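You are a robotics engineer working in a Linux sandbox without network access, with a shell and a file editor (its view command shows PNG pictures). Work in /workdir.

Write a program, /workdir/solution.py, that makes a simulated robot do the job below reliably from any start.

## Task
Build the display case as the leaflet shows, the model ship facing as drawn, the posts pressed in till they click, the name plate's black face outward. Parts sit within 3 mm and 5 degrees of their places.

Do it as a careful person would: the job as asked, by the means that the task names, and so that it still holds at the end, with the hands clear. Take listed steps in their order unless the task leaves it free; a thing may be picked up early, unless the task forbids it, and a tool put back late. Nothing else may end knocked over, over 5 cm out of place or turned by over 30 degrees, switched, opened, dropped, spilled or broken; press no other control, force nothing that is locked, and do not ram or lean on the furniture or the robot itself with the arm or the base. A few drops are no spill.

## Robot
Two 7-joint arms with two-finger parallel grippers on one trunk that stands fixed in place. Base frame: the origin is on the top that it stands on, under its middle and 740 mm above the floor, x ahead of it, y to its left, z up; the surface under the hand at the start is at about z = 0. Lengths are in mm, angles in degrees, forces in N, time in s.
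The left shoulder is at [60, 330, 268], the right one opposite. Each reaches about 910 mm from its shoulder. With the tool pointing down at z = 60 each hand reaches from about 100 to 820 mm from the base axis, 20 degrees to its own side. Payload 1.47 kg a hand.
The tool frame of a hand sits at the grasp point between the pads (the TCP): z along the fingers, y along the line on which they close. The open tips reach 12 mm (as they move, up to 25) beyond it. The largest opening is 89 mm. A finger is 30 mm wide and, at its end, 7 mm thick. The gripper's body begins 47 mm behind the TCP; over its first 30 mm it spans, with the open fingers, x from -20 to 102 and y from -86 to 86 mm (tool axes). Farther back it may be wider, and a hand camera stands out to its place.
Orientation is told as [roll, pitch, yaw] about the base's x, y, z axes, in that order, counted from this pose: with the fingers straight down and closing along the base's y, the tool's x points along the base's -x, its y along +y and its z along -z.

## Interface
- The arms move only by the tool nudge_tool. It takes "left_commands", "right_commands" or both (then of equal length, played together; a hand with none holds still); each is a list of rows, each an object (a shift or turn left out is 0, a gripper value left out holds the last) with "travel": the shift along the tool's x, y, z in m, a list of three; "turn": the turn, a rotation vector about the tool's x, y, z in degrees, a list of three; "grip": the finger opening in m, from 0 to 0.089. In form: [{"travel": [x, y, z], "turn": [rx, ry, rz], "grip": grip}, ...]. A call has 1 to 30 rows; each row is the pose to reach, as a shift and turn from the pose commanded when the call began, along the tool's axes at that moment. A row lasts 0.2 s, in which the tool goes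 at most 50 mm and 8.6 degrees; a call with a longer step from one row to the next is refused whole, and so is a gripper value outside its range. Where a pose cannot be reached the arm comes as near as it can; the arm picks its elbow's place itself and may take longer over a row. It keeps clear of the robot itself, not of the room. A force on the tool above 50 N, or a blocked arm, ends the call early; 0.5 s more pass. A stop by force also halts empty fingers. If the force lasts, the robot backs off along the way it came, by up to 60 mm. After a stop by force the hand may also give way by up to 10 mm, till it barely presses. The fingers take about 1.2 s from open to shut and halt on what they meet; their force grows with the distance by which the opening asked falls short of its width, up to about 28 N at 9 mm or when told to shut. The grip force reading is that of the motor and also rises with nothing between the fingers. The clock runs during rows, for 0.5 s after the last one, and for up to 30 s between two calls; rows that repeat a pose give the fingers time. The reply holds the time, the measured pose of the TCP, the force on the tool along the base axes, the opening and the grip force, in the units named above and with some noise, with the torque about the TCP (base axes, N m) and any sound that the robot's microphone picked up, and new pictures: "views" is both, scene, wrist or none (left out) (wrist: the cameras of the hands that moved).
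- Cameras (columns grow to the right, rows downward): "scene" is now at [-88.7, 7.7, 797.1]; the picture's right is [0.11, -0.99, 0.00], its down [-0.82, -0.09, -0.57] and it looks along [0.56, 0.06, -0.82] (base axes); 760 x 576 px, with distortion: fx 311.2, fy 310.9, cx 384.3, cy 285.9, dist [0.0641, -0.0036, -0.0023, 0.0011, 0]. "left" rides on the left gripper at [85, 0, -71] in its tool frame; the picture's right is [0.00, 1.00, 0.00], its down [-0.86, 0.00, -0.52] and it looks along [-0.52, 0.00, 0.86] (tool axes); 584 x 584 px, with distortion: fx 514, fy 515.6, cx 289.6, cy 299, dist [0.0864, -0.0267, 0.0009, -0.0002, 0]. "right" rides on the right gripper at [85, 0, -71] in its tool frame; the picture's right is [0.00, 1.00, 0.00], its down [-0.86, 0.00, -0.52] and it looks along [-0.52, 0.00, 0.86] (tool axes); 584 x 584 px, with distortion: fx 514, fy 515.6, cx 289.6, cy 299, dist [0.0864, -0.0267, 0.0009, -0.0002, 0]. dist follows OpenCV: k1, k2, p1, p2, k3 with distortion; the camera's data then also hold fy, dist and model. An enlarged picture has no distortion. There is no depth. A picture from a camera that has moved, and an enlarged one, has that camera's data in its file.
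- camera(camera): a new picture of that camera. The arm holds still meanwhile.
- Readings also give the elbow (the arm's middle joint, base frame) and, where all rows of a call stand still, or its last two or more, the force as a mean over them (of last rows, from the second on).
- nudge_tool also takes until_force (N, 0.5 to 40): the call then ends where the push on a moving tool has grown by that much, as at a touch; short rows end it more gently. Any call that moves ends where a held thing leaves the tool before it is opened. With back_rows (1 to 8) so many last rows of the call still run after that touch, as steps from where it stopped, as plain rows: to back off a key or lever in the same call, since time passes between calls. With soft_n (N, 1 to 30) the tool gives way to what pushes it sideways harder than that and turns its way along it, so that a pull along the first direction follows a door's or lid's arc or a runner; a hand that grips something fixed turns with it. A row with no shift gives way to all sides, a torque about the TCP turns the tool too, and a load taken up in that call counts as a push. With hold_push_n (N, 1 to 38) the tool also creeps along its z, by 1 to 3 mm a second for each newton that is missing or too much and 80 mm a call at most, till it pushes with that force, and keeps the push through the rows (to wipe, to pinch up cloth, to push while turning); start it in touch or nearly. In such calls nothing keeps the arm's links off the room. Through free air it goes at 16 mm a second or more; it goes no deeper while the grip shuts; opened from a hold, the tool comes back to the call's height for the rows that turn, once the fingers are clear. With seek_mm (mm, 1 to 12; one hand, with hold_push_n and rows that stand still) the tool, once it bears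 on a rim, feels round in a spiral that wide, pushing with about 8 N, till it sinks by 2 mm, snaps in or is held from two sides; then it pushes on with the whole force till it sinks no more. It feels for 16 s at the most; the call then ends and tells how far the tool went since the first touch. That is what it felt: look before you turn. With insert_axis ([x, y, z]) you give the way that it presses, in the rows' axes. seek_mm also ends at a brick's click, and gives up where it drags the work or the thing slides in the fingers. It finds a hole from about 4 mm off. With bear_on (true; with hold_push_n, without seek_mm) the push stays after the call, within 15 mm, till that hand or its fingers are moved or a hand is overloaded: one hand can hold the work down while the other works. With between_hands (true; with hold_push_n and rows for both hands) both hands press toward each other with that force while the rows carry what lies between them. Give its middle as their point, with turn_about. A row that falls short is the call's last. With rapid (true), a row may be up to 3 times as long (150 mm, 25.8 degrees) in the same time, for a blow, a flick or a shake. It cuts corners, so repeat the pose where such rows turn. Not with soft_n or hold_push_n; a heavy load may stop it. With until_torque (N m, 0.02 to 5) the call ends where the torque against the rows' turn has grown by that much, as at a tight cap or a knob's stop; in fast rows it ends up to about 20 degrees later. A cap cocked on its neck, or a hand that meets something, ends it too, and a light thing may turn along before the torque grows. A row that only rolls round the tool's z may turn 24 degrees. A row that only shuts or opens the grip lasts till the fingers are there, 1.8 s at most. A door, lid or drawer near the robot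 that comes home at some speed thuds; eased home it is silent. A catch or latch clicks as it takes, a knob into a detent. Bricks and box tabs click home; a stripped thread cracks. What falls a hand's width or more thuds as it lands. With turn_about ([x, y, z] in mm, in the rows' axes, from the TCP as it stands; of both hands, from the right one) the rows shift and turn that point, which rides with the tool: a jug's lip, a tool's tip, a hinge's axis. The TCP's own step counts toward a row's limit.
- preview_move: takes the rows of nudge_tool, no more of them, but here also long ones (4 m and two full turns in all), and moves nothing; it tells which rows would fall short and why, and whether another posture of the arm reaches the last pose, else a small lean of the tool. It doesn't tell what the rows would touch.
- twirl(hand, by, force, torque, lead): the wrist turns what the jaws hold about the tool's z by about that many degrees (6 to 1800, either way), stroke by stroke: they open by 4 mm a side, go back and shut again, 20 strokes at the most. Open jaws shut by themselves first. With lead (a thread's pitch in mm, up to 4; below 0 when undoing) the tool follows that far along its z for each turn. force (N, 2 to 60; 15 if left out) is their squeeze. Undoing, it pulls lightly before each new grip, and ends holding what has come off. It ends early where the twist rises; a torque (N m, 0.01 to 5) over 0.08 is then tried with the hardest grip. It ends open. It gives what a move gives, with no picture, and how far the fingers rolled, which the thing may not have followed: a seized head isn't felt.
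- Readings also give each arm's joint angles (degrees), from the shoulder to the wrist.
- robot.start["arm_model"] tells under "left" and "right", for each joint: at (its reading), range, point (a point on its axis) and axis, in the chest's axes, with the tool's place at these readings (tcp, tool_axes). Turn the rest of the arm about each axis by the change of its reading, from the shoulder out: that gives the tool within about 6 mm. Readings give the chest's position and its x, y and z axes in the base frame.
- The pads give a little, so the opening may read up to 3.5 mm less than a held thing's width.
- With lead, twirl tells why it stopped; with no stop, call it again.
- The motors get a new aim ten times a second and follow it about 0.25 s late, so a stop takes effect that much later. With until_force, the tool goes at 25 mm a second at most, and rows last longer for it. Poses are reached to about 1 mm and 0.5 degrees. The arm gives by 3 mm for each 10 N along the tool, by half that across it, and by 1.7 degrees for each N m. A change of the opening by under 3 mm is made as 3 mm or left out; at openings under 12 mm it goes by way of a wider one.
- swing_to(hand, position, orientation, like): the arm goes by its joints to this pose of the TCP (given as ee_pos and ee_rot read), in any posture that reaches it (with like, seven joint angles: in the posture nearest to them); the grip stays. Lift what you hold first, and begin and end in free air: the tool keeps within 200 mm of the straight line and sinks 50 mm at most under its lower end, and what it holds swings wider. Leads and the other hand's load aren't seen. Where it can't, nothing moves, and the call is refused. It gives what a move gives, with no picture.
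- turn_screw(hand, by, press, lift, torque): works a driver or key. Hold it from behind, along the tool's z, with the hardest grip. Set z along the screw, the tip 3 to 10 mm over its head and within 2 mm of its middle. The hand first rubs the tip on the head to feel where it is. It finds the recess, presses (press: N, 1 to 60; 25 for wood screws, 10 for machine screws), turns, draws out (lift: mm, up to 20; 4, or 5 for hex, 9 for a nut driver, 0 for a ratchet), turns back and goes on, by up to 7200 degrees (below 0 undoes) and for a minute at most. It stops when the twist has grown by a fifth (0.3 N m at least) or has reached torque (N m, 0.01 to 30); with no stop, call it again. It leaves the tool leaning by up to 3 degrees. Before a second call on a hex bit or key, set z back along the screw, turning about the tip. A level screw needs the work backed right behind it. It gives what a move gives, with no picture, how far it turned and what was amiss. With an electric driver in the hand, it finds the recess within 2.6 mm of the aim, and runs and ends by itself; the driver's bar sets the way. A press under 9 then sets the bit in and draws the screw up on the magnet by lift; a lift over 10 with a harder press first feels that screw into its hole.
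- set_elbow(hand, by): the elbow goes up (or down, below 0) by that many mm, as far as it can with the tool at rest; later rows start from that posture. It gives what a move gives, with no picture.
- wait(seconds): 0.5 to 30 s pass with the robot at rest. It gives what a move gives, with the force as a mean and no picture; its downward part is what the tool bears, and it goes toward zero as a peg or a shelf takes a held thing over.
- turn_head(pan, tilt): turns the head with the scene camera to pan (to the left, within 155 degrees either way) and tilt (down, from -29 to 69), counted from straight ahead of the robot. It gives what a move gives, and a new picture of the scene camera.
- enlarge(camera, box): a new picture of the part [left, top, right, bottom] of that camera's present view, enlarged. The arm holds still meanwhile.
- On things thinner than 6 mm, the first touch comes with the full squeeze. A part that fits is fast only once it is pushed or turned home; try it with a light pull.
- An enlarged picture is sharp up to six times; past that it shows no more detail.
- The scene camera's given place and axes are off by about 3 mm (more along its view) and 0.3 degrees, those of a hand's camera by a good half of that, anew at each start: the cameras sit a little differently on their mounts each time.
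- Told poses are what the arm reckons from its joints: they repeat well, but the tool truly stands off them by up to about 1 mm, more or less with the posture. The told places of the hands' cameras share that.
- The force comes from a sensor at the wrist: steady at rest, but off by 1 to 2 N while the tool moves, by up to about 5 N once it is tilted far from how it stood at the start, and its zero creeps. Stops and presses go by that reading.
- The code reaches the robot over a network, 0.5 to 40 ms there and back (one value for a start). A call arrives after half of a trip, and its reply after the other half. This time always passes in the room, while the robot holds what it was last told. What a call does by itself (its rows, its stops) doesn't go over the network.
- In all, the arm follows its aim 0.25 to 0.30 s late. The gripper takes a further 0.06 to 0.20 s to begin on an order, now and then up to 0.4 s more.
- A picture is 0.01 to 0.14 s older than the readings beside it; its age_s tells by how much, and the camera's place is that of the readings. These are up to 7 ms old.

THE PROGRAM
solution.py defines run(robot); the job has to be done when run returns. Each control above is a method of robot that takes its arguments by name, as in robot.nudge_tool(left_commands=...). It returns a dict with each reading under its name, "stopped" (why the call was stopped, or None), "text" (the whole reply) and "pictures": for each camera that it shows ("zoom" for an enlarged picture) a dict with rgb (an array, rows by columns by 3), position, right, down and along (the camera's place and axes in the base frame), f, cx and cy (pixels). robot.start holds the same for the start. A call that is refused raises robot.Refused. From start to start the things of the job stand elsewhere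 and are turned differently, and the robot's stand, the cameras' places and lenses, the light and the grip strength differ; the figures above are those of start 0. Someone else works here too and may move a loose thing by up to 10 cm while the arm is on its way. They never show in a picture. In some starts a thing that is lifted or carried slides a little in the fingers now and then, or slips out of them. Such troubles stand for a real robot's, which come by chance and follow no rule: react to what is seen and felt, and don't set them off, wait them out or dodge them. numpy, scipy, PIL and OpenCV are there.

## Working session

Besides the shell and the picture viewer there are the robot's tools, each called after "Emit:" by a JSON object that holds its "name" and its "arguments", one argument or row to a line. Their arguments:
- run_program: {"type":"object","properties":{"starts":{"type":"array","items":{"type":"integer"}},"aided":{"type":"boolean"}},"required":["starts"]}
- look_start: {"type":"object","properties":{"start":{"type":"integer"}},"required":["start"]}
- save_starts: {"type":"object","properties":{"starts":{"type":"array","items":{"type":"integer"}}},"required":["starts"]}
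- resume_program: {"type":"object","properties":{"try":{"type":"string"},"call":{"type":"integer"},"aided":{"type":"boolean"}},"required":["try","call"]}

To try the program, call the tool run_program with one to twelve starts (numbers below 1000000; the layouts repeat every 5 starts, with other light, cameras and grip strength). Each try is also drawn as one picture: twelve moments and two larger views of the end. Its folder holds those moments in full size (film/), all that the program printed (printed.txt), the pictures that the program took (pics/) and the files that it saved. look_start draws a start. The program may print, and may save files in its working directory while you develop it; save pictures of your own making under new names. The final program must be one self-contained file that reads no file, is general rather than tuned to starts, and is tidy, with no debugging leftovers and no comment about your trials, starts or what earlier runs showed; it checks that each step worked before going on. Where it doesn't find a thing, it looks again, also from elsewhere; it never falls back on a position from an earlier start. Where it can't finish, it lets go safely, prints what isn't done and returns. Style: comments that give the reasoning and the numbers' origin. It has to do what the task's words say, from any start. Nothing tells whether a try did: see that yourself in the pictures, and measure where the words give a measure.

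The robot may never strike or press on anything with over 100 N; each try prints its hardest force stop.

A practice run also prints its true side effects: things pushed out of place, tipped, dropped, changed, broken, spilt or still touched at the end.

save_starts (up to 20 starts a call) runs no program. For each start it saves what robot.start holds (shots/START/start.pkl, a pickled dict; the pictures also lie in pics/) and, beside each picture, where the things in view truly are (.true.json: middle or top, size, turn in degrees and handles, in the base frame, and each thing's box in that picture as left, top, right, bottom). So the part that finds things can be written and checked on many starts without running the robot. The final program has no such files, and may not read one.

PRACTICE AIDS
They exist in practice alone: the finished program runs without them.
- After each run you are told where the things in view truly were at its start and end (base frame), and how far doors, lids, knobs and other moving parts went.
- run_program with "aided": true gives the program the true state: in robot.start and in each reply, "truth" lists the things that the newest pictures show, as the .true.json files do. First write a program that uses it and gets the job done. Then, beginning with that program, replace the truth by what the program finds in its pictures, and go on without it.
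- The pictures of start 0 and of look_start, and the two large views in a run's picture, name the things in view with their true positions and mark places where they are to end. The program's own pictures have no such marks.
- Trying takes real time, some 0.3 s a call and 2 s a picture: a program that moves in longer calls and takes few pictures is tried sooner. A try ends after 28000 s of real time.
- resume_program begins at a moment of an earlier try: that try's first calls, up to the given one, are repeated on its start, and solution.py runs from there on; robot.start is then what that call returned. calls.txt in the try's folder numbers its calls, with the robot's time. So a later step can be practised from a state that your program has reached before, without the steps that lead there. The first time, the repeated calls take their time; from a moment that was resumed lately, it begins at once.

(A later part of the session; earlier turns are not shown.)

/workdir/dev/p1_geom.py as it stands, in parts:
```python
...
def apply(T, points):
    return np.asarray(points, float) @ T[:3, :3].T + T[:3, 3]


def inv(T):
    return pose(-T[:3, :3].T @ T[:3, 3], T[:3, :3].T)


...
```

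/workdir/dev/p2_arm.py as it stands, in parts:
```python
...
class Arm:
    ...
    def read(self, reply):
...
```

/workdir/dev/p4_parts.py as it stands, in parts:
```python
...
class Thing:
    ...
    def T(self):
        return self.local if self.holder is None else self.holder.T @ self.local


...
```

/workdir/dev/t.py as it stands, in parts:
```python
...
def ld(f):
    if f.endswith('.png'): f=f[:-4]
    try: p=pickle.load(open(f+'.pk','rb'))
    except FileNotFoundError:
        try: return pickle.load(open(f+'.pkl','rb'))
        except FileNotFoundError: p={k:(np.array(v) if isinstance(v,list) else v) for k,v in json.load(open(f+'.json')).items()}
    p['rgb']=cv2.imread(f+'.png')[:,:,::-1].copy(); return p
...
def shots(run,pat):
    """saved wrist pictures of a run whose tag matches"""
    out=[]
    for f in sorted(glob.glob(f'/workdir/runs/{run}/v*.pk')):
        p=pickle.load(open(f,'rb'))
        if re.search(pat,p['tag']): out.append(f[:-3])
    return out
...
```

View /tmp/m.png

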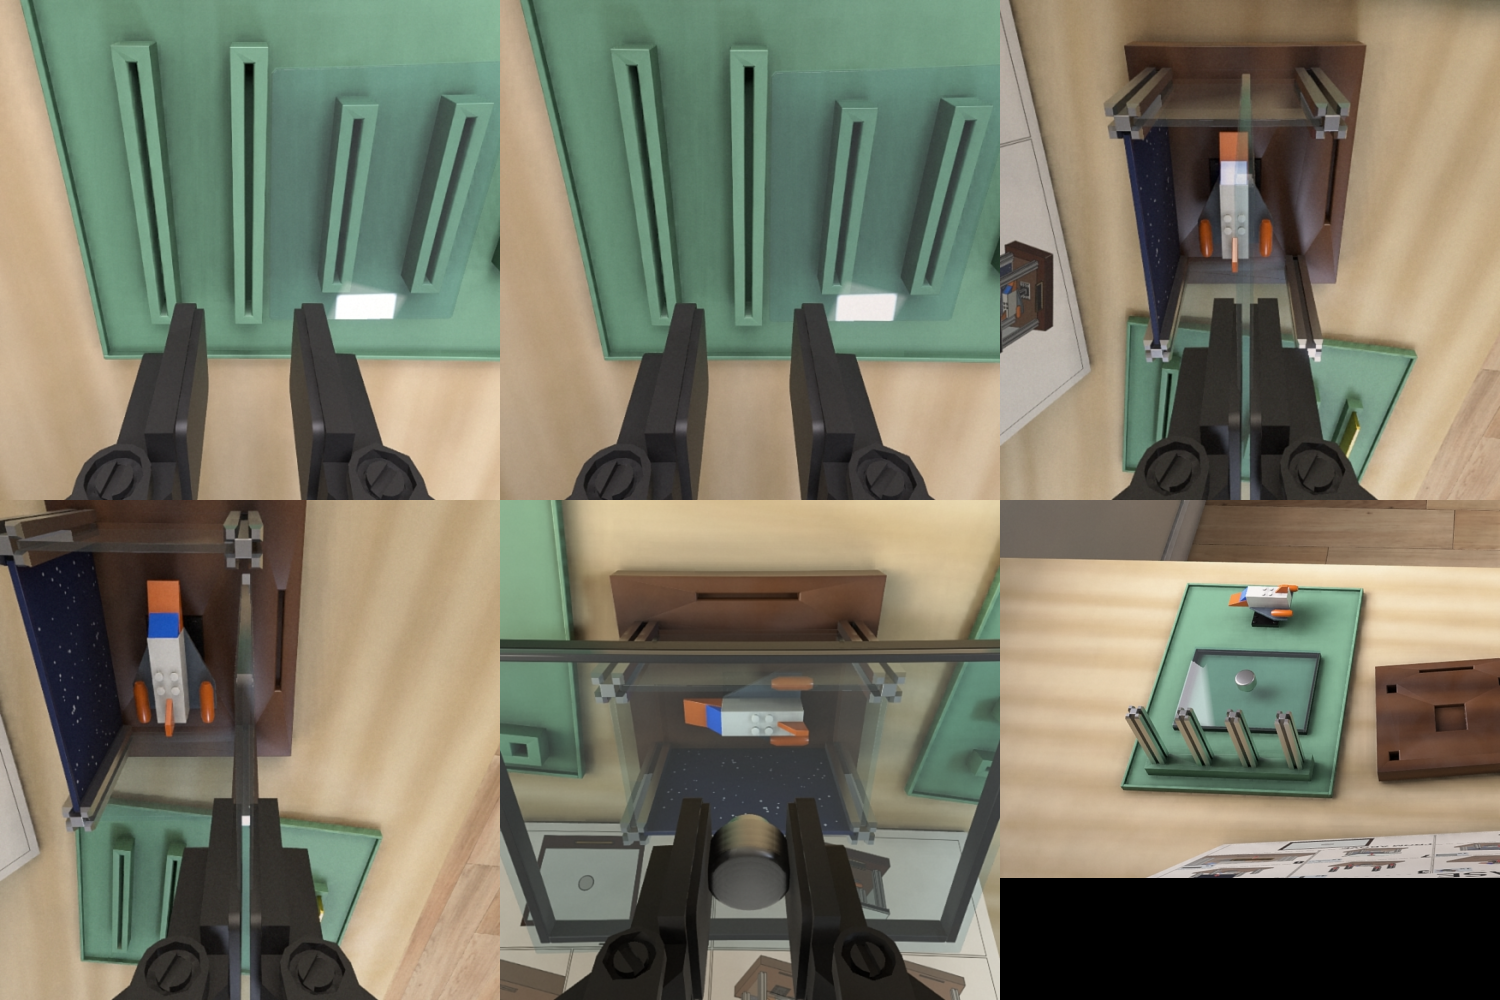

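Emit:
{"name": "run_program", "arguments": {
  "starts": [24,25,26,27,28,29,30,31,32,33,34,35],
  "aided": true
}}

```text
start 24: the program ran to its end; ended at 591 s after 409 calls; force stops 0; side effects: none; picture: runs/016_start24/film.png
truly, at the start (base frame, mm): plinth middle [395.0, -6.0, 11.0], turned 93.0 degrees; star backdrop middle [359.0, -216.0, 53.0], turned 86.0 degrees; wide pane middle [401.0, -219.0, 53.0], turned 86.0 degrees; narrow pane middle [444.0, -222.0, 53.0], turned 86.0 degrees; narrow pane middle [487.0, -225.0, 53.0], turned 86.0 degrees; name plate middle [530.0, -228.0, 20.0], turned 86.0 degrees; model ship middle [520.0, 249.0, 35.0], turned 85.0 degrees; case lid middle [412.0, 257.0, 20.0], turned 85.0 degrees; corner post middle [311.0, 193.0, 60.0], turned 85.0 degrees; corner post middle [315.0, 241.0, 60.0], turned 85.0 degrees; corner post middle [319.0, 289.0, 60.0], turned 85.0 degrees; corner post middle [322.0, 337.0, 60.0], turned 85.0 degrees; post tray middle [428.0, 256.0, 10.0], turned 85.0 degrees; display case leaflet middle [164.0, -40.0, 133.0], turned 90.0 degrees; pane tray middle [443.0, -222.0, 11.0], turned 86.0 degrees
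truly, at the end (base frame, mm): plinth middle [396.0, -7.0, 11.0], turned 93.0 degrees; star backdrop middle [347.0, -9.0, 67.0], turned 93.0 degrees; wide pane middle [431.0, -5.0, 67.0], turned 93.0 degrees; narrow pane middle [386.0, 55.0, 67.0], turned 3.0 degrees; narrow pane middle [392.0, -69.0, 67.0], turned 3.0 degrees; name plate middle [451.0, -4.0, 26.0], turned 93.0 degrees; model ship middle [389.0, -6.0, 46.0], turned 93.0 degrees; case lid middle [389.0, -8.0, 122.0], turned 93.0 degrees; corner post middle [350.0, -72.0, 62.0], turned 3.0 degrees; corner post middle [343.0, 52.0, 62.0], turned 3.0 degrees; corner post middle [434.0, -67.0, 62.0], turned 3.0 degrees; corner post middle [427.0, 57.0, 62.0], turned 93.0 degrees; post tray middle [428.0, 256.0, 10.0], turned 85.0 degrees; pane tray middle [443.0, -222.0, 11.0], turned 86.0 degrees

start 25: the program ran to its end; ended at 629 s after 428 calls; force stops 0; side effects: none; picture: runs/016_start25/film.png
truly, at the start (base frame, mm): plinth middle [438.0, 8.0, 11.0], turned 95.0 degrees; star backdrop middle [359.0, -219.0, 53.0], turned 93.0 degrees; wide pane middle [402.0, -216.0, 53.0], turned 93.0 degrees; narrow pane middle [445.0, -214.0, 53.0], turned 93.0 degrees; narrow pane middle [488.0, -212.0, 53.0], turned 93.0 degrees; name plate middle [531.0, -210.0, 20.0], turned 93.0 degrees; model ship middle [546.0, 260.0, 35.0], turned 87.0 degrees; case lid middle [438.0, 265.0, 20.0], turned 87.0 degrees; corner post middle [338.0, 199.0, 60.0], turned 87.0 degrees; corner post middle [340.0, 247.0, 60.0], turned 87.0 degrees; corner post middle [343.0, 295.0, 60.0], turned 87.0 degrees; corner post middle [346.0, 343.0, 60.0], turned 87.0 degrees; pane tray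 middle [444.0, -214.0, 11.0], turned 93.0 degrees; display case leaflet middle [188.0, 60.0, 133.0], turned 90.0 degrees; post tray middle [454.0, 264.0, 10.0], turned 87.0 degrees
truly, at the end (base frame, mm): plinth middle [440.0, 5.0, 11.0], turned 95.0 degrees; star backdrop middle [391.0, 2.0, 67.0], turned 95.0 degrees; wide pane middle [475.0, 8.0, 67.0], turned 94.0 degrees; narrow pane middle [429.0, 66.0, 67.0], turned 5.0 degrees; narrow pane middle [438.0, -57.0, 67.0], turned 5.0 degrees; name plate middle [552.0, -178.0, 9.0], turned 100.0 degrees; model ship middle [433.0, 6.0, 46.0], turned 95.0 degrees; case lid middle [433.0, 5.0, 122.0], turned 94.0 degrees; corner post middle [396.0, -60.0, 62.0], turned 5.0 degrees; corner post middle [386.0, 63.0, 62.0], turned 95.0 degrees; corner post middle [480.0, -54.0, 62.0], turned 5.0 degrees; corner post middle [470.0, 70.0, 62.0], turned 95.0 degrees; post tray middle [454.0, 264.0, 10.0], turned 87.0 degrees; pane tray middle [444.0, -214.0, 11.0], turned 93.0 degrees
narrow pane: stopped in row 6 (right hand): the held thing left the tool; the commanded pose is now the measured one
lid: the lid is not where it was
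name plate: stopped in row 6 (right hand): the held thing left the tool; the commanded pose is now the measured one
Not done: lost

start 26: the program ran to its end; ended at 542 s after 354 calls; force stops 0; side effects: none; picture: runs/016_start26/film.png
truly, at the start (base frame, mm): plinth middle [480.0, 190.0, 11.0], turned 42.0 degrees; star backdrop middle [194.0, 50.0, 53.0], turned 56.0 degrees; wide pane middle [230.0, 26.0, 53.0], turned 56.0 degrees; narrow pane middle [265.0, 2.0, 53.0], turned 56.0 degrees; narrow pane middle [301.0, -22.0, 53.0], turned 56.0 degrees; name plate middle [337.0, -46.0, 20.0], turned 56.0 degrees; model ship middle [699.0, 301.0, 35.0], turned 48.0 degrees; case lid middle [619.0, 373.0, 20.0], turned 48.0 degrees; corner post middle [499.0, 384.0, 60.0], turned 48.0 degrees; corner post middle [531.0, 420.0, 60.0], turned 48.0 degrees; corner post middle [564.0, 456.0, 60.0], turned 48.0 degrees; corner post middle [596.0, 491.0, 60.0], turned 48.0 degrees; display case leaflet middle [322.0, 489.0, 133.0], turned 55.0 degrees; post tray middle [631.0, 362.0, 10.0], turned 48.0 degrees; pane tray middle [265.0, 2.0, 11.0], turned 56.0 degrees
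truly, at the end (base frame, mm): plinth middle [480.0, 190.0, 11.0], turned 42.0 degrees; star backdrop middle [448.0, 226.0, 67.0], turned -138.0 degrees; wide pane middle [504.0, 164.0, 67.0], turned -138.0 degrees; narrow pane middle [522.0, 236.0, 67.0], turned 132.0 degrees; narrow pane middle [429.0, 154.0, 67.0], turned 132.0 degrees; name plate middle [319.0, -36.0, 7.0], turned 53.0 degrees; model ship middle [476.0, 195.0, 46.0], turned 42.0 degrees; case lid middle [476.0, 195.0, 122.0], turned 42.0 degrees; corner post middle [401.0, 185.0, 62.0], turned 42.0 degrees; corner post middle [494.0, 267.0, 62.0], turned 42.0 degrees; corner post middle [457.0, 122.0, 62.0], turned 42.0 degrees; corner post middle [550.0, 205.0, 62.0], turned 42.0 degrees; display case leaflet middle [322.0, 489.0, 133.0], turned 55.0 degrees; post tray middle [630.0, 362.0, 10.0], turned 48.0 degrees
name plate: stopped in row 6 (left hand): the held thing left the tool; the commanded pose is now the measured one
Not done: lost

start 27: the program ran to its end; ended at 617 s after 429 calls; force stops 0; side effects: none; picture: runs/016_start27/film.png
truly, at the start (base frame, mm): plinth middle [447.0, 121.0, 11.0], turned 74.0 degrees; star backdrop middle [350.0, -102.0, 53.0], turned 91.0 degrees; wide pane middle [393.0, -102.0, 53.0], turned 91.0 degrees; narrow pane middle [436.0, -101.0, 53.0], turned 91.0 degrees; narrow pane middle [479.0, -101.0, 53.0], turned 91.0 degrees; name plate middle [522.0, -100.0, 20.0], turned 91.0 degrees; model ship middle [526.0, 362.0, 35.0], turned 89.0 degrees; case lid middle [418.0, 362.0, 20.0], turned 89.0 degrees; corner post middle [322.0, 291.0, 60.0], turned 89.0 degrees; corner post middle [322.0, 339.0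, 60.0], turned 89.0 degrees; corner post middle [323.0, 387.0, 60.0], turned 89.0 degrees; corner post middle [323.0, 435.0, 60.0], turned 89.0 degrees; pane tray middle [435.0, -101.0, 11.0], turned 91.0 degrees; post tray middle [434.0, 362.0, 10.0], turned 89.0 degrees; display case leaflet middle [165.0, -9.0, 133.0], turned 90.0 degrees
truly, at the end (base frame, mm): plinth middle [448.0, 122.0, 11.0], turned 74.0 degrees; star backdrop middle [400.0, 135.0, 67.0], turned 74.0 degrees; wide pane middle [481.0, 112.0, 67.0], turned 74.0 degrees; narrow pane middle [458.0, 184.0, 67.0], turned 164.0 degrees; narrow pane middle [424.0, 64.0, 67.0], turned 164.0 degrees; name plate middle [501.0, 106.0, 26.0], turned 74.0 degrees; model ship middle [441.0, 124.0, 46.0], turned 74.0 degrees; case lid middle [441.0, 124.0, 122.0], turned 74.0 degrees; corner post middle [383.0, 76.0, 62.0], turned 74.0 degrees; corner post middle [418.0, 195.0, 62.0], turned 74.0 degrees; corner post middle [464.0, 52.0, 62.0], turned 74.0 degrees; corner post middle [499.0, 171.0, 62.0], turned 74.0 degrees; post tray middle [434.0, 362.0, 10.0], turned 89.0 degrees
narrow pane: the narrow pane stops 91 mm over its seat
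narrow pane: the narrow pane stops 90 mm over its seat
narrow pane: the narrow pane stops 90 mm over its seat

start 28: the program ran to its end; ended at 602 s after 395 calls; force stops 0; side effects: none; picture: runs/016_start28/film.png
truly, at the start (base frame, mm): plinth middle [408.0, 36.0, 11.0], turned 96.0 degrees; star backdrop middle [361.0, -203.0, 53.0], turned 88.0 degrees; wide pane middle [404.0, -205.0, 53.0], turned 88.0 degrees; narrow pane middle [447.0, -207.0, 53.0], turned 88.0 degrees; narrow pane middle [490.0, -209.0, 53.0], turned 88.0 degrees; name plate middle [533.0, -210.0, 20.0], turned 88.0 degrees; model ship middle [546.0, 263.0, 35.0], turned 89.0 degrees; case lid middle [438.0, 263.0, 20.0], turned 89.0 degrees; corner post middle [341.0, 192.0, 60.0], turned 89.0 degrees; corner post middle [341.0, 240.0, 60.0], turned 89.0 degrees; corner post middle [342.0, 288.0, 60.0], turned 89.0 degrees; corner post middle [342.0, 336.0, 60.0], turned 89.0 degrees; pane tray middle [446.0, -207.0, 11.0], turned 88.0 degrees; post tray middle [454.0, 263.0, 10.0], turned 89.0 degrees; display case leaflet middle [178.0, 38.0, 133.0], turned 95.0 degrees
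truly, at the end (base frame, mm): plinth middle [408.0, 35.0, 11.0], turned 96.0 degrees; star backdrop middle [360.0, 29.0, 67.0], turned 97.0 degrees; wide pane middle [443.0, 40.0, 67.0], turned 96.0 degrees; narrow pane middle [395.0, 96.0, 67.0], turned 6.0 degrees; narrow pane middle [409.0, -27.0, 67.0], turned 7.0 degrees; name plate middle [464.0, 41.0, 26.0], turned 96.0 degrees; model ship middle [401.0, 36.0, 46.0], turned 96.0 degrees; case lid middle [402.0, 34.0, 122.0], turned 96.0 degrees; corner post middle [366.0, -32.0, 62.0], turned 6.0 degrees; corner post middle [353.0, 91.0, 62.0], turned 6.0 degrees; corner post middle [450.0, -22.0, 62.0], turned 6.0 degrees; corner post middle [436.0, 101.0, 62.0], turned 96.0 degrees; post tray middle [454.0, 263.0, 10.0], turned 89.0 degrees; pane tray middle [446.0, -207.0, 11.0], turned 88.0 degrees

start 29: the program ran to its end; ended at 561 s after 375 calls; force stops 0; side effects: none; picture: runs/016_start29/film.png
truly, at the start (base frame, mm): plinth middle [395.0, -6.0, 11.0], turned 93.0 degrees; star backdrop middle [359.0, -216.0, 53.0], turned 86.0 degrees; wide pane middle [401.0, -219.0, 53.0], turned 86.0 degrees; narrow pane middle [444.0, -222.0, 53.0], turned 86.0 degrees; narrow pane middle [487.0, -225.0, 53.0], turned 86.0 degrees; name plate middle [530.0, -228.0, 20.0], turned 86.0 degrees; model ship middle [520.0, 249.0, 35.0], turned 85.0 degrees; case lid middle [412.0, 257.0, 20.0], turned 85.0 degrees; corner post middle [311.0, 193.0, 60.0], turned 85.0 degrees; corner post middle [315.0, 241.0, 60.0], turned 85.0 degrees; corner post middle [319.0, 289.0, 60.0], turned 85.0 degrees; corner post middle [322.0, 337.0, 60.0], turned 85.0 degrees; pane tray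 middle [443.0, -222.0, 11.0], turned 86.0 degrees; display case leaflet middle [164.0, -40.0, 133.0], turned 90.0 degrees; post tray middle [428.0, 256.0, 10.0], turned 85.0 degrees
truly, at the end (base frame, mm): plinth middle [395.0, -8.0, 11.0], turned 94.0 degrees; star backdrop middle [346.0, -12.0, 67.0], turned 94.0 degrees; wide pane middle [430.0, -5.0, 67.0], turned 94.0 degrees; narrow pane middle [384.0, 53.0, 67.0], turned 4.0 degrees; narrow pane middle [393.0, -70.0, 67.0], turned 4.0 degrees; name plate middle [451.0, -5.0, 26.0], turned 94.0 degrees; model ship middle [388.0, -7.0, 46.0], turned 94.0 degrees; case lid middle [389.0, -8.0, 122.0], turned 94.0 degrees; corner post middle [350.0, -73.0, 62.0], turned 4.0 degrees; corner post middle [343.0, 51.0, 62.0], turned 4.0 degrees; corner post middle [434.0, -67.0, 62.0], turned 4.0 degrees; corner post middle [426.0, 56.0, 62.0], turned 94.0 degrees; post tray middle [428.0, 256.0, 10.0], turned 85.0 degrees; pane tray middle [443.0, -222.0, 11.0], turned 86.0 degrees

start 30: the program ran to its end; ended at 560 s after 379 calls; force stops 0; side effects: none; picture: runs/016_start30/film.png
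truly, at the start (base frame, mm): plinth middle [438.0, 8.0, 11.0], turned 95.0 degrees; star backdrop middle [359.0, -219.0, 53.0], turned 93.0 degrees; wide pane middle [402.0, -217.0, 53.0], turned 93.0 degrees; narrow pane middle [445.0, -214.0, 53.0], turned 93.0 degrees; narrow pane middle [488.0, -212.0, 53.0], turned 93.0 degrees; name plate middle [531.0, -210.0, 20.0], turned 93.0 degrees; model ship middle [546.0, 260.0, 35.0], turned 87.0 degrees; case lid middle [438.0, 265.0, 20.0], turned 87.0 degrees; corner post middle [338.0, 199.0, 60.0], turned 87.0 degrees; corner post middle [340.0, 247.0, 60.0], turned 87.0 degrees; corner post middle [343.0, 295.0, 60.0], turned 87.0 degrees; corner post middle [346.0, 343.0, 60.0], turned 87.0 degrees; post tray middle [454.0, 264.0, 10.0], turned 87.0 degrees; display case leaflet middle [188.0, 60.0, 133.0], turned 90.0 degrees; pane tray middle [444.0, -214.0, 11.0], turned 93.0 degrees
truly, at the end (base frame, mm): plinth middle [439.0, 8.0, 11.0], turned 95.0 degrees; star backdrop middle [390.0, 4.0, 67.0], turned 95.0 degrees; wide pane middle [474.0, 11.0, 67.0], turned 95.0 degrees; narrow pane middle [427.0, 69.0, 67.0], turned 5.0 degrees; narrow pane middle [437.0, -54.0, 67.0], turned 5.0 degrees; name plate middle [495.0, 12.0, 26.0], turned 95.0 degrees; model ship middle [432.0, 9.0, 46.0], turned 95.0 degrees; case lid middle [432.0, 7.0, 122.0], turned 95.0 degrees; corner post middle [395.0, -58.0, 62.0], turned 5.0 degrees; corner post middle [385.0, 65.0, 62.0], turned 95.0 degrees; corner post middle [479.0, -51.0, 62.0], turned 5.0 degrees; corner post middle [468.0, 72.0, 62.0], turned 95.0 degrees; post tray middle [454.0, 264.0, 10.0], turned 87.0 degrees; pane tray middle [444.0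, -214.0, 11.0], turned 93.0 degrees

start 31: the program ran to its end; ended at 580 s after 377 calls; force stops 0; side effects: none; picture: runs/016_start31/film.png
truly, at the start (base frame, mm): plinth middle [480.0, 190.0, 11.0], turned 42.0 degrees; star backdrop middle [194.0, 50.0, 53.0], turned 56.0 degrees; wide pane middle [230.0, 26.0, 53.0], turned 56.0 degrees; narrow pane middle [265.0, 2.0, 53.0], turned 56.0 degrees; narrow pane middle [301.0, -22.0, 53.0], turned 56.0 degrees; name plate middle [337.0, -46.0, 20.0], turned 56.0 degrees; model ship middle [699.0, 301.0, 35.0], turned 48.0 degrees; case lid middle [619.0, 373.0, 20.0], turned 48.0 degrees; corner post middle [499.0, 384.0, 60.0], turned 48.0 degrees; corner post middle [531.0, 420.0, 60.0], turned 48.0 degrees; corner post middle [564.0, 456.0, 60.0], turned 48.0 degrees; corner post middle [596.0, 491.0, 60.0], turned 48.0 degrees; display case leaflet middle [322.0, 489.0, 133.0], turned 55.0 degrees; pane tray middle [265.0, 2.0, 11.0], turned 56.0 degrees; post tray middle [631.0, 362.0, 10.0], turned 48.0 degrees
truly, at the end (base frame, mm): plinth middle [480.0, 190.0, 11.0], turned 42.0 degrees; star backdrop middle [448.0, 227.0, 67.0], turned -138.0 degrees; wide pane middle [504.0, 164.0, 67.0], turned -138.0 degrees; narrow pane middle [522.0, 236.0, 67.0], turned 132.0 degrees; narrow pane middle [430.0, 154.0, 67.0], turned 132.0 degrees; name plate middle [518.0, 148.0, 26.0], turned 42.0 degrees; model ship middle [477.0, 195.0, 46.0], turned 42.0 degrees; case lid middle [476.0, 195.0, 122.0], turned 42.0 degrees; corner post middle [402.0, 185.0, 62.0], turned 42.0 degrees; corner post middle [494.0, 268.0, 62.0], turned 42.0 degrees; corner post middle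 [458.0, 122.0, 62.0], turned 42.0 degrees; corner post middle [550.0, 205.0, 62.0], turned 42.0 degrees; display case leaflet middle [322.0, 489.0, 133.0], turned 55.0 degrees; post tray middle [631.0, 362.0, 10.0], turned 48.0 degrees

start 32: the program ran to its end; ended at 556 s after 371 calls; force stops 0; side effects: none; picture: runs/016_start32/film.png
truly, at the start (base frame, mm): plinth middle [447.0, 121.0, 11.0], turned 74.0 degrees; star backdrop middle [350.0, -102.0, 53.0], turned 91.0 degrees; wide pane middle [393.0, -102.0, 53.0], turned 91.0 degrees; narrow pane middle [436.0, -101.0, 53.0], turned 91.0 degrees; narrow pane middle [479.0, -101.0, 53.0], turned 91.0 degrees; name plate middle [522.0, -100.0, 20.0], turned 91.0 degrees; model ship middle [526.0, 362.0, 35.0], turned 89.0 degrees; case lid middle [418.0, 362.0, 20.0], turned 89.0 degrees; corner post middle [322.0, 291.0, 60.0], turned 89.0 degrees; corner post middle [322.0, 339.0, 60.0], turned 89.0 degrees; corner post middle [323.0, 387.0, 60.0], turned 89.0 degrees; corner post middle [323.0, 435.0, 60.0], turned 89.0 degrees; pane tray middle [435.0, -101.0, 11.0], turned 91.0 degrees; post tray middle [434.0, 362.0, 10.0], turned 89.0 degrees; display case leaflet middle [165.0, -9.0, 133.0], turned 90.0 degrees
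truly, at the end (base frame, mm): plinth middle [447.0, 121.0, 11.0], turned 74.0 degrees; star backdrop middle [399.0, 134.0, 67.0], turned 74.0 degrees; wide pane middle [480.0, 111.0, 67.0], turned 74.0 degrees; narrow pane middle [457.0, 182.0, 67.0], turned 164.0 degrees; narrow pane middle [423.0, 63.0, 67.0], turned 164.0 degrees; name plate middle [500.0, 106.0, 26.0], turned 74.0 degrees; model ship middle [441.0, 124.0, 46.0], turned 74.0 degrees; case lid middle [440.0, 123.0, 122.0], turned 74.0 degrees; corner post middle [382.0, 75.0, 62.0], turned 74.0 degrees; corner post middle [416.0, 194.0, 62.0], turned 74.0 degrees; corner post middle [463.0, 52.0, 62.0], turned 74.0 degrees; corner post middle [497.0, 171.0, 62.0], turned 74.0 degrees; post tray middle [434.0, 362.0, 10.0], turned 89.0 degrees

start 33: the program ran to its end; ended at 595 s after 390 calls; force stops 0; side effects: none; picture: runs/016_start33/film.png
truly, at the start (base frame, mm): plinth middle [408.0, 36.0, 11.0], turned 96.0 degrees; star backdrop middle [361.0, -203.0, 53.0], turned 88.0 degrees; wide pane middle [404.0, -205.0, 53.0], turned 88.0 degrees; narrow pane middle [447.0, -207.0, 53.0], turned 88.0 degrees; narrow pane middle [490.0, -209.0, 53.0], turned 88.0 degrees; name plate middle [533.0, -210.0, 20.0], turned 88.0 degrees; model ship middle [546.0, 263.0, 35.0], turned 89.0 degrees; case lid middle [438.0, 263.0, 20.0], turned 89.0 degrees; corner post middle [341.0, 192.0, 60.0], turned 89.0 degrees; corner post middle [341.0, 240.0, 60.0], turned 89.0 degrees; corner post middle [342.0, 288.0, 60.0], turned 89.0 degrees; corner post middle [342.0, 336.0, 60.0], turned 89.0 degrees; post tray middle [454.0, 263.0, 10.0], turned 89.0 degrees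; pane tray middle [446.0, -207.0, 11.0], turned 88.0 degrees; display case leaflet middle [178.0, 38.0, 133.0], turned 95.0 degrees
truly, at the end (base frame, mm): plinth middle [408.0, 35.0, 11.0], turned 97.0 degrees; star backdrop middle [360.0, 28.0, 67.0], turned 97.0 degrees; wide pane middle [443.0, 39.0, 67.0], turned 97.0 degrees; narrow pane middle [394.0, 95.0, 67.0], turned 7.0 degrees; narrow pane middle [409.0, -28.0, 67.0], turned 7.0 degrees; name plate middle [464.0, 42.0, 26.0], turned 98.0 degrees; model ship middle [401.0, 35.0, 46.0], turned 97.0 degrees; case lid middle [402.0, 33.0, 122.0], turned 97.0 degrees; corner post middle [367.0, -33.0, 62.0], turned 7.0 degrees; corner post middle [352.0, 90.0, 62.0], turned 7.0 degrees; corner post middle [451.0, -23.0, 62.0], turned 7.0 degrees; corner post middle [435.0, 100.0, 62.0], turned 97.0 degrees; post tray middle [454.0, 263.0, 10.0], turned 89.0 degrees; pane tray middle [446.0, -207.0, 11.0], turned 88.0 degrees

start 34: the program ran to its end; ended at 498 s after 363 calls; force stops 0; side effects: none; picture: runs/016_start34/film.png
truly, at the start (base frame, mm): plinth middle [395.0, -6.0, 11.0], turned 93.0 degrees; star backdrop middle [359.0, -216.0, 53.0], turned 86.0 degrees; wide pane middle [401.0, -219.0, 53.0], turned 86.0 degrees; narrow pane middle [444.0, -222.0, 53.0], turned 86.0 degrees; narrow pane middle [487.0, -225.0, 53.0], turned 86.0 degrees; name plate middle [530.0, -228.0, 20.0], turned 86.0 degrees; model ship middle [520.0, 249.0, 35.0], turned 85.0 degrees; case lid middle [412.0, 257.0, 20.0], turned 85.0 degrees; corner post middle [311.0, 193.0, 60.0], turned 85.0 degrees; corner post middle [315.0, 241.0, 60.0], turned 85.0 degrees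; corner post middle [319.0, 289.0, 60.0], turned 85.0 degrees; corner post middle [322.0, 337.0, 60.0], turned 85.0 degrees; post tray middle [428.0, 256.0, 10.0], turned 85.0 degrees; pane tray middle [443.0, -222.0, 11.0], turned 86.0 degrees; display case leaflet middle [164.0, -40.0, 133.0], turned 90.0 degrees
truly, at the end (base frame, mm): plinth middle [396.0, -7.0, 11.0], turned 93.0 degrees; star backdrop middle [347.0, -10.0, 67.0], turned 93.0 degrees; wide pane middle [401.0, -219.0, 53.0], turned 86.0 degrees; narrow pane middle [466.0, -223.0, 58.0], turned 86.0 degrees; narrow pane middle [489.0, -225.0, 53.0], turned 86.0 degrees; name plate middle [530.0, -228.0, 20.0], turned 86.0 degrees; model ship middle [389.0, -6.0, 46.0], turned 93.0 degrees; case lid middle [412.0, 257.0, 20.0], turned 85.0 degrees; corner post middle [350.0, -71.0, 62.0], turned 3.0 degrees; corner post middle [343.0, 52.0, 62.0], turned 3.0 degrees; corner post middle [434.0, -67.0, 62.0], turned 3.0 degrees; corner post middle [427.0, 57.0, 62.0], turned 93.0 degrees; pane tray middle [443.0, -222.0, 11.0], turned 86.0 degrees; display case leaflet middle [164.0, -40.0, 133.0], turned 90.0 degrees; post tray middle [428.0, 256.0, 10.0], turned 85.0 degrees
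narrow pane: stopped in row 1 (right hand): the held thing left the tool; the commanded pose is now the measured one
narrow pane: the fingers closed to 0.0 mm, not on the narrow pane
narrow pane: the fingers closed to 0.0 mm, not on the narrow pane
narrow pane: the fingers closed to 0.0 mm, not on the narrow pane
narrow pane: the fingers closed to 0.0 mm, not on the narrow pane
narrow pane: the fingers closed to 0.0 mm, not on the narrow pane
narrow pane: the fingers closed to 0.0 mm, not on the narrow pane
narrow pane: the fingers closed to 0.0 mm, not on the narrow pane
narrow pane: the fingers closed to 0.0 mm, not on the narrow pane
Not done: the fingers closed to 0.0 mm, not on the narrow pane

start 35: the program ran to its end; ended at 570 s after 380 calls; force stops 0; side effects: none; picture: runs/016_start35/film.png
truly, at the start (base frame, mm): plinth middle [438.0, 8.0, 11.0], turned 95.0 degrees; star backdrop middle [359.0, -219.0, 53.0], turned 93.0 degrees; wide pane middle [402.0, -217.0, 53.0], turned 93.0 degrees; narrow pane middle [445.0, -214.0, 53.0], turned 93.0 degrees; narrow pane middle [488.0, -212.0, 53.0], turned 93.0 degrees; name plate middle [531.0, -210.0, 20.0], turned 93.0 degrees; model ship middle [546.0, 260.0, 35.0], turned 87.0 degrees; case lid middle [438.0, 265.0, 20.0], turned 87.0 degrees; corner post middle [338.0, 199.0, 60.0], turned 87.0 degrees; corner post middle [340.0, 247.0, 60.0], turned 87.0 degrees; corner post middle [343.0, 295.0, 60.0], turned 87.0 degrees; corner post middle [346.0, 343.0, 60.0], turned 87.0 degrees; display case leaflet middle [188.0, 60.0, 133.0], turned 90.0 degrees; pane tray middle [444.0, -214.0, 11.0], turned 93.0 degrees; post tray middle [454.0, 264.0, 10.0], turned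 87.0 degrees
truly, at the end (base frame, mm): plinth middle [438.0, 8.0, 11.0], turned 95.0 degrees; star backdrop middle [389.0, 4.0, 67.0], turned 95.0 degrees; wide pane middle [473.0, 11.0, 67.0], turned 95.0 degrees; narrow pane middle [426.0, 69.0, 67.0], turned 5.0 degrees; narrow pane middle [436.0, -55.0, 67.0], turned 5.0 degrees; name plate middle [494.0, 12.0, 26.0], turned 95.0 degrees; model ship middle [431.0, 8.0, 46.0], turned 95.0 degrees; case lid middle [431.0, 7.0, 122.0], turned 95.0 degrees; corner post middle [394.0, -58.0, 62.0], turned 5.0 degrees; corner post middle [384.0, 65.0, 62.0], turned 95.0 degrees; corner post middle [478.0, -51.0, 62.0], turned 5.0 degrees; corner post middle [468.0, 72.0, 62.0], turned 95.0 degrees; post tray middle [454.0, 264.0, 10.0], turned 87.0 degrees; pane tray middle [444.0, -214.0, 11.0], turned 93.0 degrees
```

```bash
cd /workdir; dev/sm 016 | cut -c1-170; for r in 25 26 34; do grep -B4 -A2 "left the tool" runs/016_start$r/log.txt | grep -v MISHAP | sed -E 's/ q=\[[^]]*\]//; s/, /,/g; s/ M=[^ ]+//; s/the commanded.*one//' | cut -c1-210; done
```

```text
016_start24 409 calls; low: fit still_there=0.09
  @108 insert post short -2.4
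  @337 insert wide pane short 6.4
016_start25 428 calls; low: fit still_there=0.20 settle lid=0.00 follow name=0.14
  @109 insert post short -5.6
  @140 insert post short -8.7
  @202 insert post short -8.7
  @236 insert star backdrop short 8.4
  @257 carry narrow pane: stopped in row 6 (right hand): the held thing left the tool; the commanded pose is now the measured one
  @286 insert narrow pane short 11.2
  @321 insert narrow pane short 6.5
  @367 pick lid: the lid is not where it was
  @420 carry name plate: stopped in row 6 (right hand): the held thing left the tool; the commanded pose is now the measured one
016_start26 354 calls; low: settle ship=0.45 follow name=0.19
  @346 carry name plate: stopped in row 6 (left hand): the held thing left the tool; the commanded pose is now the measured one
016_start27 429 calls; low: fit still_there=0.32 settle post=0.54
  @106 insert post short -6.9
  @137 insert post short -6.0
  @168 insert post short -6.6
  @198 insert post short -2.8
  @229 insert star backdrop short 7.0
  @264 insert narrow pane: the narrow pane stops 91 mm over its seat
  @279 insert narrow pane: the narrow pane stops 90 mm over its seat
  @292 insert narrow pane: the narrow pane stops 90 mm over its seat
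  @332 insert narrow pane short 6.1
016_start28 395 calls; low: fit still_there=0.28
  @173 insert post short -2.3
016_start29 375 calls; low: fit still_there=0.36

016_start30 379 calls; low: fit still_there=0.30
  @107 insert post short -2.2
  @166 insert post short -2.1
  @198 insert post short -2.7
016_start31 377 calls; low: fit still_there=0.34
  @156 insert post short -7.8
  @187 insert post short -7.1
  @246 insert narrow pane short 3.3
  @281 insert narrow pane short 6.7
016_start32 371 calls; low: fit still_there=0.15

016_start33 390 calls; low: fit still_there=0.18

016_start34 363 calls; low: fit still_there=0.50
  @112 insert post short -2.7
  @143 insert post short -3.5
  @173 insert post short -3.7
  @203 insert post short -3.6
  @252 carry narrow pane: stopped in row 1 (right hand): the held thing left the tool; the commanded pose is now the measured one
  @265 pick narrow pane: the fingers closed to 0.0 mm, not on the narrow pane
  @279 pick narrow pane: the fingers closed to 0.0 mm, not on the narrow pane
  @293 pick narrow pane: the fingers closed to 0.0 mm, not on the narrow pane
  @307 pick narrow pane: the fingers closed to 0.0 mm, not on the narrow pane
  @321 pick narrow pane: the fingers closed to 0.0 mm, not on the narrow pane
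  @335 pick narrow pane: the fingers closed to 0.0 mm, not on the narrow pane
  @349 pick narrow pane: the fingers closed to 0.0 mm, not on the narrow pane
016_start35 380 calls; low: fit still_there=0.21

254 t=378.0 nudge r {'until_force': 8} n=8 [-0.1,0.1,40.0] g=None | p=[445.1,-214.3,86.4] r=[0.0,0.3,-87.1] F=[0.2,-0.1,0.3] w=22.9 gf=0.0  
255 t=379.4 nudge r  n=1 [0.0,0.0,0.0] g=0.0 | p=[445.0,-214.3,86.3] r=[0.0,0.3,-87.1] F=[0.3,0.0,0.3] w=2.8 gf=20.9  
256 t=381.2 nudge r  n=6 [0.0,-0.0,-20.0] g=None | p=[445.8,-214.5,106.0] r=[0.0,0.3,-87.1] F=[-0.2,0.3,-0.2] w=2.8 gf=21.1  
# carry narrow pane
257 t=382.8 nudge r  n=7 [0.2,-0.0,-120.8] g=None | p=[444.6,-214.8,214.3] r=[0.1,0.3,-87.1] F=[0.0,0.1,0.3] w=0.0 gf=19.1 stopped in row 6 (right hand): the held thing left the tool;  
# recover narrow pane
258 t=384.1 nudge r  n=1 [0.0,0.0,0.0] g=0.023 | p=[444.7,-214.8,214.6] r=[0.1,0.3,-87.1] F=[-0.2,0.2,0.0] w=22.9 gf=0.0  
--
417 t=611.1 nudge r {'until_force': 8} n=8 [-0.0,-0.4,39.7] g=None | p=[540.0,-209.3,39.7] r=[0.1,-14.8,-176.9] F=[-0.1,0.5,-0.2] w=71.9 gf=0.0  
418 t=612.9 nudge r  n=1 [0.0,0.0,0.0] g=0.0 | p=[540.1,-209.2,40.0] r=[0.1,-14.7,-176.9] F=[0.0,0.6,0.0] w=60.1 gf=23.7  
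419 t=614.6 nudge r  n=6 [-5.2,-0.0,-19.3] g=None | p=[540.5,-209.0,60.4] r=[0.1,-14.7,-176.9] F=[0.1,0.4,-0.5] w=60.1 gf=23.4  
# carry name plate
420 t=616.4 nudge r  n=8 [-42.7,-0.0,-159.4] g=None | p=[539.8,-209.5,187.4] r=[-0.1,-3.2,-176.8] F=[0.1,-0.2,0.0] w=18.0 gf=1.8 stopped in row 6 (right hand): the held thing left the tool;  
# recover name plate
421 t=618.2 nudge r  n=1 [0.0,0.0,0.0] g=0.072 | p=[539.6,-209.6,187.0] r=[0.0,-3.2,-176.8] F=[-0.1,-0.1,-0.3] w=71.9 gf=0.0  
343 t=522.7 nudge l {'until_force': 8} n=8 [-0.1,-0.2,40.0] g=None | p=[344.1,-52.0,39.2] r=[0.2,-15.0,145.7] F=[0.0,0.3,-0.3] w=71.6 gf=0.0  
344 t=524.6 nudge l  n=1 [0.0,0.0,0.0] g=0.0 | p=[344.4,-51.6,39.5] r=[0.2,-14.9,145.7] F=[0.0,0.5,0.4] w=60.0 gf=27.2  
345 t=526.4 nudge l  n=6 [-5.2,0.0,-19.3] g=None | p=[344.3,-51.3,60.4] r=[0.2,-14.9,145.7] F=[0.1,0.5,-0.7] w=60.0 gf=27.0  
# carry name plate
346 t=528.2 nudge l  n=8 [-42.8,0.3,-159.5] g=None | p=[344.3,-52.0,187.0] r=[-0.1,-3.5,145.4] F=[-0.2,0.8,-0.4] w=10.4 gf=1.3 stopped in row 6 (left hand): the held thing left the tool;  
# recover name plate
347 t=530.0 nudge l  n=1 [0.0,0.0,0.0] g=0.072 | p=[344.4,-51.8,186.5] r=[-0.1,-3.6,145.4] F=[-0.3,0.6,-0.1] w=71.6 gf=0.0  
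249 t=359.2 nudge r  n=1 [0.0,0.0,0.0] g=0.0 | p=[444.3,-222.7,86.3] r=[-0.1,0.0,-93.7] F=[-0.2,0.1,0.4] w=2.7 gf=24.7  
250 t=361.0 nudge r  n=6 [-0.0,0.0,-20.0] g=None | p=[444.9,-222.6,107.2] r=[-0.1,0.0,-93.7] F=[-0.1,-0.1,-0.2] w=2.7 gf=25.3  
# carry narrow pane
251 t=362.9 nudge r  n=7 [-0.1,0.1,-120.5] g=None | p=[444.5,-222.3,227.7] r=[0.0,0.0,-93.7] F=[-0.5,-0.1,0.3] w=0.0 gf=6.6  ['heard: thud']
252 t=363.6 nudge r  n=14 [214.9,-37.0,0.1] g=None | p=[443.9,-221.0,227.0] r=[0.0,0.0,-94.5] F=[-0.2,-0.3,0.4] w=0.0 gf=22.7 stopped in row 1 (right hand): the held thing left the tool;  
# recover narrow pane
253 t=364.9 nudge r  n=1 [0.0,0.0,0.0] g=0.023 | p=[443.8,-221.0,227.0] r=[0.0,0.0,-94.5] F=[-0.2,0.0,0.3] w=22.8 gf=0.1  
```

```bash
cd /workdir; dev/lg runs/016_start25 '.' 170 | sed -E 's/ M=[^ ]+//; s/ r=[^ ]+//' | awk '$1==126{f=1} $1==143{f=0} f' | grep -v -E 'wait|camera'; echo; dev/lg runs/016_start27 '.' 190 | sed -E 's/ r=[^ ]+//' | awk '$1==246{f=1} $1==308{f=0} f' | grep -E 'until|#'; python3 - <<'EOF'
exec(open('/workdir/dev/t.py').read())
for f in shots('016_start27','(carry|insert) narrow'):
    p=ld(f); T=min((W for n,W in p['world'].items() if 'narrow' in n),key=lambda T:np.linalg.norm(T[:2,3]-p['T'][:2,3]))
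    t=min((x for x in p['truth'] if 'narrow' in x['name']),key=lambda x:np.linalg.norm(np.array(x['centre'])-T[:3,3]))
    print(f[-4:],p['tag'],apply(inv(T),t['centre'])-(0,0,45),t['tilt'])
EOF
```

```text
126 l  n=6 [0.0,-0.0,-20.0] | p=[339.5,247.0,120.3] F=[0.3,-0.5,-0.5] w=13.9 gf=22.8  
# carry post
127 l  n=7 [0.1,-0.1,-120.7] | p=[339.6,246.7,241.3] F=[-0.1,-0.6,-0.2] w=13.9 gf=23.5  
128 l  n=10 [144.5,226.8,-0.0] | p=[470.9,11.7,240.6] F=[0.1,-0.5,-0.3] w=13.9 gf=24.0  
129 l  n=1 [-0.1,-0.0,-0.3] | p=[470.8,11.6,240.3] F=[-0.3,-0.3,-0.6] w=13.9 gf=23.9  
#  follow post [0.4,-0.0,-0.3] [0.1,0.3,0.0] 0.68 best 0.68
#  settle plinth [-0.3,0.2,0.0,0.1] 0.94
132 l  n=6 [-81.0,-61.8,0.0] | p=[385.1,67.5,240.7] F=[0.2,-0.6,-0.4] w=13.9 gf=23.7  
133 l  n=6 [-0.0,0.1,98.2] | p=[385.0,66.6,142.6] F=[0.0,-0.6,-0.4] w=13.9 gf=23.9  
#  follow post [0.1,-0.0,0.0] [0.0,0.1,0.0] 0.71 best 0.71
#  fit still_there [-0.1,0.2,0.1,0.0,0.0,-0.0] 0.24
#  fit still_there [-0.9,0.5,0.2,0.0,0.0,-0.0] 1.00
136 l {'until_force': 4} n=5 [0.0,-0.0,24.9] | p=[385.0,66.9,117.3] F=[0.0,-0.3,-0.9] w=13.9 gf=23.6  
# insert post
137 l {'until_force': 5} n=7 [0.1,-0.0,19.9] | p=[384.8,66.9,103.5] F=[0.4,-0.4,0.7] w=13.9 gf=24.0 TOUCH 
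138 l {'hold_push_n': 14} n=4 [0.0,0.0,0.0] | p=[386.8,65.7,103.0] F=[-2.2,1.5,13.4] w=13.9 gf=24.1  
139 l {'hold_push_n': 18} n=4 [0.0,0.0,0.0] | p=[387.0,66.0,101.3] F=[-2.2,1.8,15.8] w=13.9 gf=24.1  
140 l {'hold_push_n': 22} n=4 [0.0,0.0,0.0] | p=[386.1,65.9,93.1] F=[-3.1,2.3,14.1] w=13.9 gf=23.5  ['heard: snap']
#  short -8.7
141 l  n=1 [0.0,0.0,0.0] g=0.034 | p=[386.0,65.9,93.0] F=[0.0,-0.6,0.0] w=34.4 gf=0.0  
142 l  n=6 [0.0,0.0,-45.0] | p=[384.8,67.1,131.1] F=[0.1,-0.8,0.0] w=34.4 gf=0.1  

#  fit still_there [-0.0,0.1,0.2,0.0,0.0,0.0] 0.77
248 l {'until_force': 8} n=9 [-0.2,-0.1,40.1] | p=[434.2,-102.2,86.4] F=[-0.1,0.0,0.3] M=[-0.03,-0.01,0.0] w=22.8 gf=0.1  
# carry narrow pane
#  settle plinth [-0.3,0.2,0.0,-0.0] 0.89
#  fit still_there [-0.1,-0.2,-0.1,0.0,0.0,-0.0] 0.58
260 l {'until_force': 4} n=5 [0.2,0.1,24.9] | p=[457.3,181.9,195.6] F=[-0.1,0.0,0.3] M=[-0.01,-0.01,0.0] w=2.8 gf=21.5  
# insert narrow pane
261 l {'until_force': 5} n=30 [-0.1,-0.0,99.9] | p=[457.4,181.7,190.7] F=[-0.8,-0.2,1.0] M=[0.05,-0.01,0.0] w=2.8 gf=22.2 TOUCH 
262 l {'until_force': 7} n=30 [-0.1,0.0,94.8] | p=[457.8,181.5,191.1] F=[-1.4,0.4,1.8] M=[-0.01,-0.01,-0.01] w=2.8 gf=22.8 TOUCH 
#  MISHAP the narrow pane stops 91 mm over its seat
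# recover narrow pane
# carry narrow pane
#  settle plinth [0.2,0.2,0.0,-0.0] 0.91
#  fit still_there [-0.1,-0.2,-0.1,0.0,0.0,-0.0] 0.56
275 l {'until_force': 4} n=6 [0.1,0.1,25.0] | p=[457.0,181.0,196.4] F=[0.0,-0.1,0.1] M=[0.01,0.0,-0.01] w=2.8 gf=21.5  
# insert narrow pane
276 l {'until_force': 5} n=30 [-0.0,0.0,100.1] | p=[457.4,180.7,190.6] F=[-0.6,0.0,0.8] M=[0.03,0.0,-0.02] w=2.8 gf=22.3 TOUCH 
277 l {'until_force': 7} n=30 [-0.0,0.0,94.7] | p=[457.4,180.7,190.6] F=[-0.6,0.1,1.4] M=[-0.01,-0.03,-0.02] w=2.8 gf=22.1 TOUCH 
#  MISHAP the narrow pane stops 90 mm over its seat
# recover narrow pane
# carry narrow pane
#  settle plinth [0.2,0.2,0.0,-0.0] 0.91
#  fit still_there [-0.1,-0.1,-0.0,0.0,0.0,0.0] 0.78
288 l {'until_force': 4} n=6 [0.1,0.2,25.1] | p=[457.4,183.1,195.9] F=[-0.1,0.2,-0.1] M=[-0.04,-0.03,-0.01] w=2.8 gf=21.2  
# insert narrow pane
289 l {'until_force': 5} n=30 [0.0,-0.0,100.0] | p=[457.8,182.7,190.1] F=[-0.7,0.1,0.8] M=[-0.01,0.01,-0.01] w=2.8 gf=21.8 TOUCH 
290 l {'until_force': 7} n=30 [0.0,-0.0,94.2] | p=[458.2,182.7,190.1] F=[-0.2,-0.2,0.1] M=[0.02,0.0,-0.01] w=2.8 gf=22.4 TOUCH 
#  MISHAP the narrow pane stops 90 mm over its seat
# recover narrow pane
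# carry narrow pane
#  settle plinth [0.3,-0.2,0.0,-0.2] 0.91
#  fit still_there [-0.1,-0.2,-0.1,0.0,0.0,-0.0] 0.80
301 l {'until_force': 4} n=5 [0.2,0.1,24.9] | p=[456.7,182.4,195.7] F=[0.0,-0.1,0.0] M=[0.0,0.0,-0.01] w=2.8 gf=22.0  
# insert narrow pane
302 l {'until_force': 5} n=30 [-0.0,0.0,100.0] | p=[457.3,182.2,99.7] F=[0.1,-0.3,0.7] M=[0.02,-0.01,-0.01] w=2.8 gf=21.8 TOUCH 
#  short -0.2
# pick narrow pane
v255 carry narrow pane [-1.35 -0.99 -0.18] 0
v259 carry narrow pane [-1.28 -1.61  0.12] 0
v264 insert narrow pane [-1.45 -1.75 -0.08] 0
v270 carry narrow pane [-1.37 -1.31  0.02] 0
v274 carry narrow pane [-1.33 -1.41  0.02] 0
v279 insert narrow pane [-1.   -1.5   0.52] 0
v283 carry narrow pane [-1.89 -0.93 -0.08] 0
v287 carry narrow pane [-1.79 -0.92 -0.48] 0
v292 insert narrow pane [-1.13 -1.76  0.12] 0
v296 carry narrow pane [-2.12 -1.21  0.22] 0
v300 carry narrow pane [-1.57 -1.8   0.21] 0
v323 carry narrow pane [-1.72 -1.19  0.21] 0
v327 carry narrow pane [-1.19 -0.89 -5.9 ] 0
v332 insert narrow pane [-0.9  -0.82 -6.1 ] 0
```

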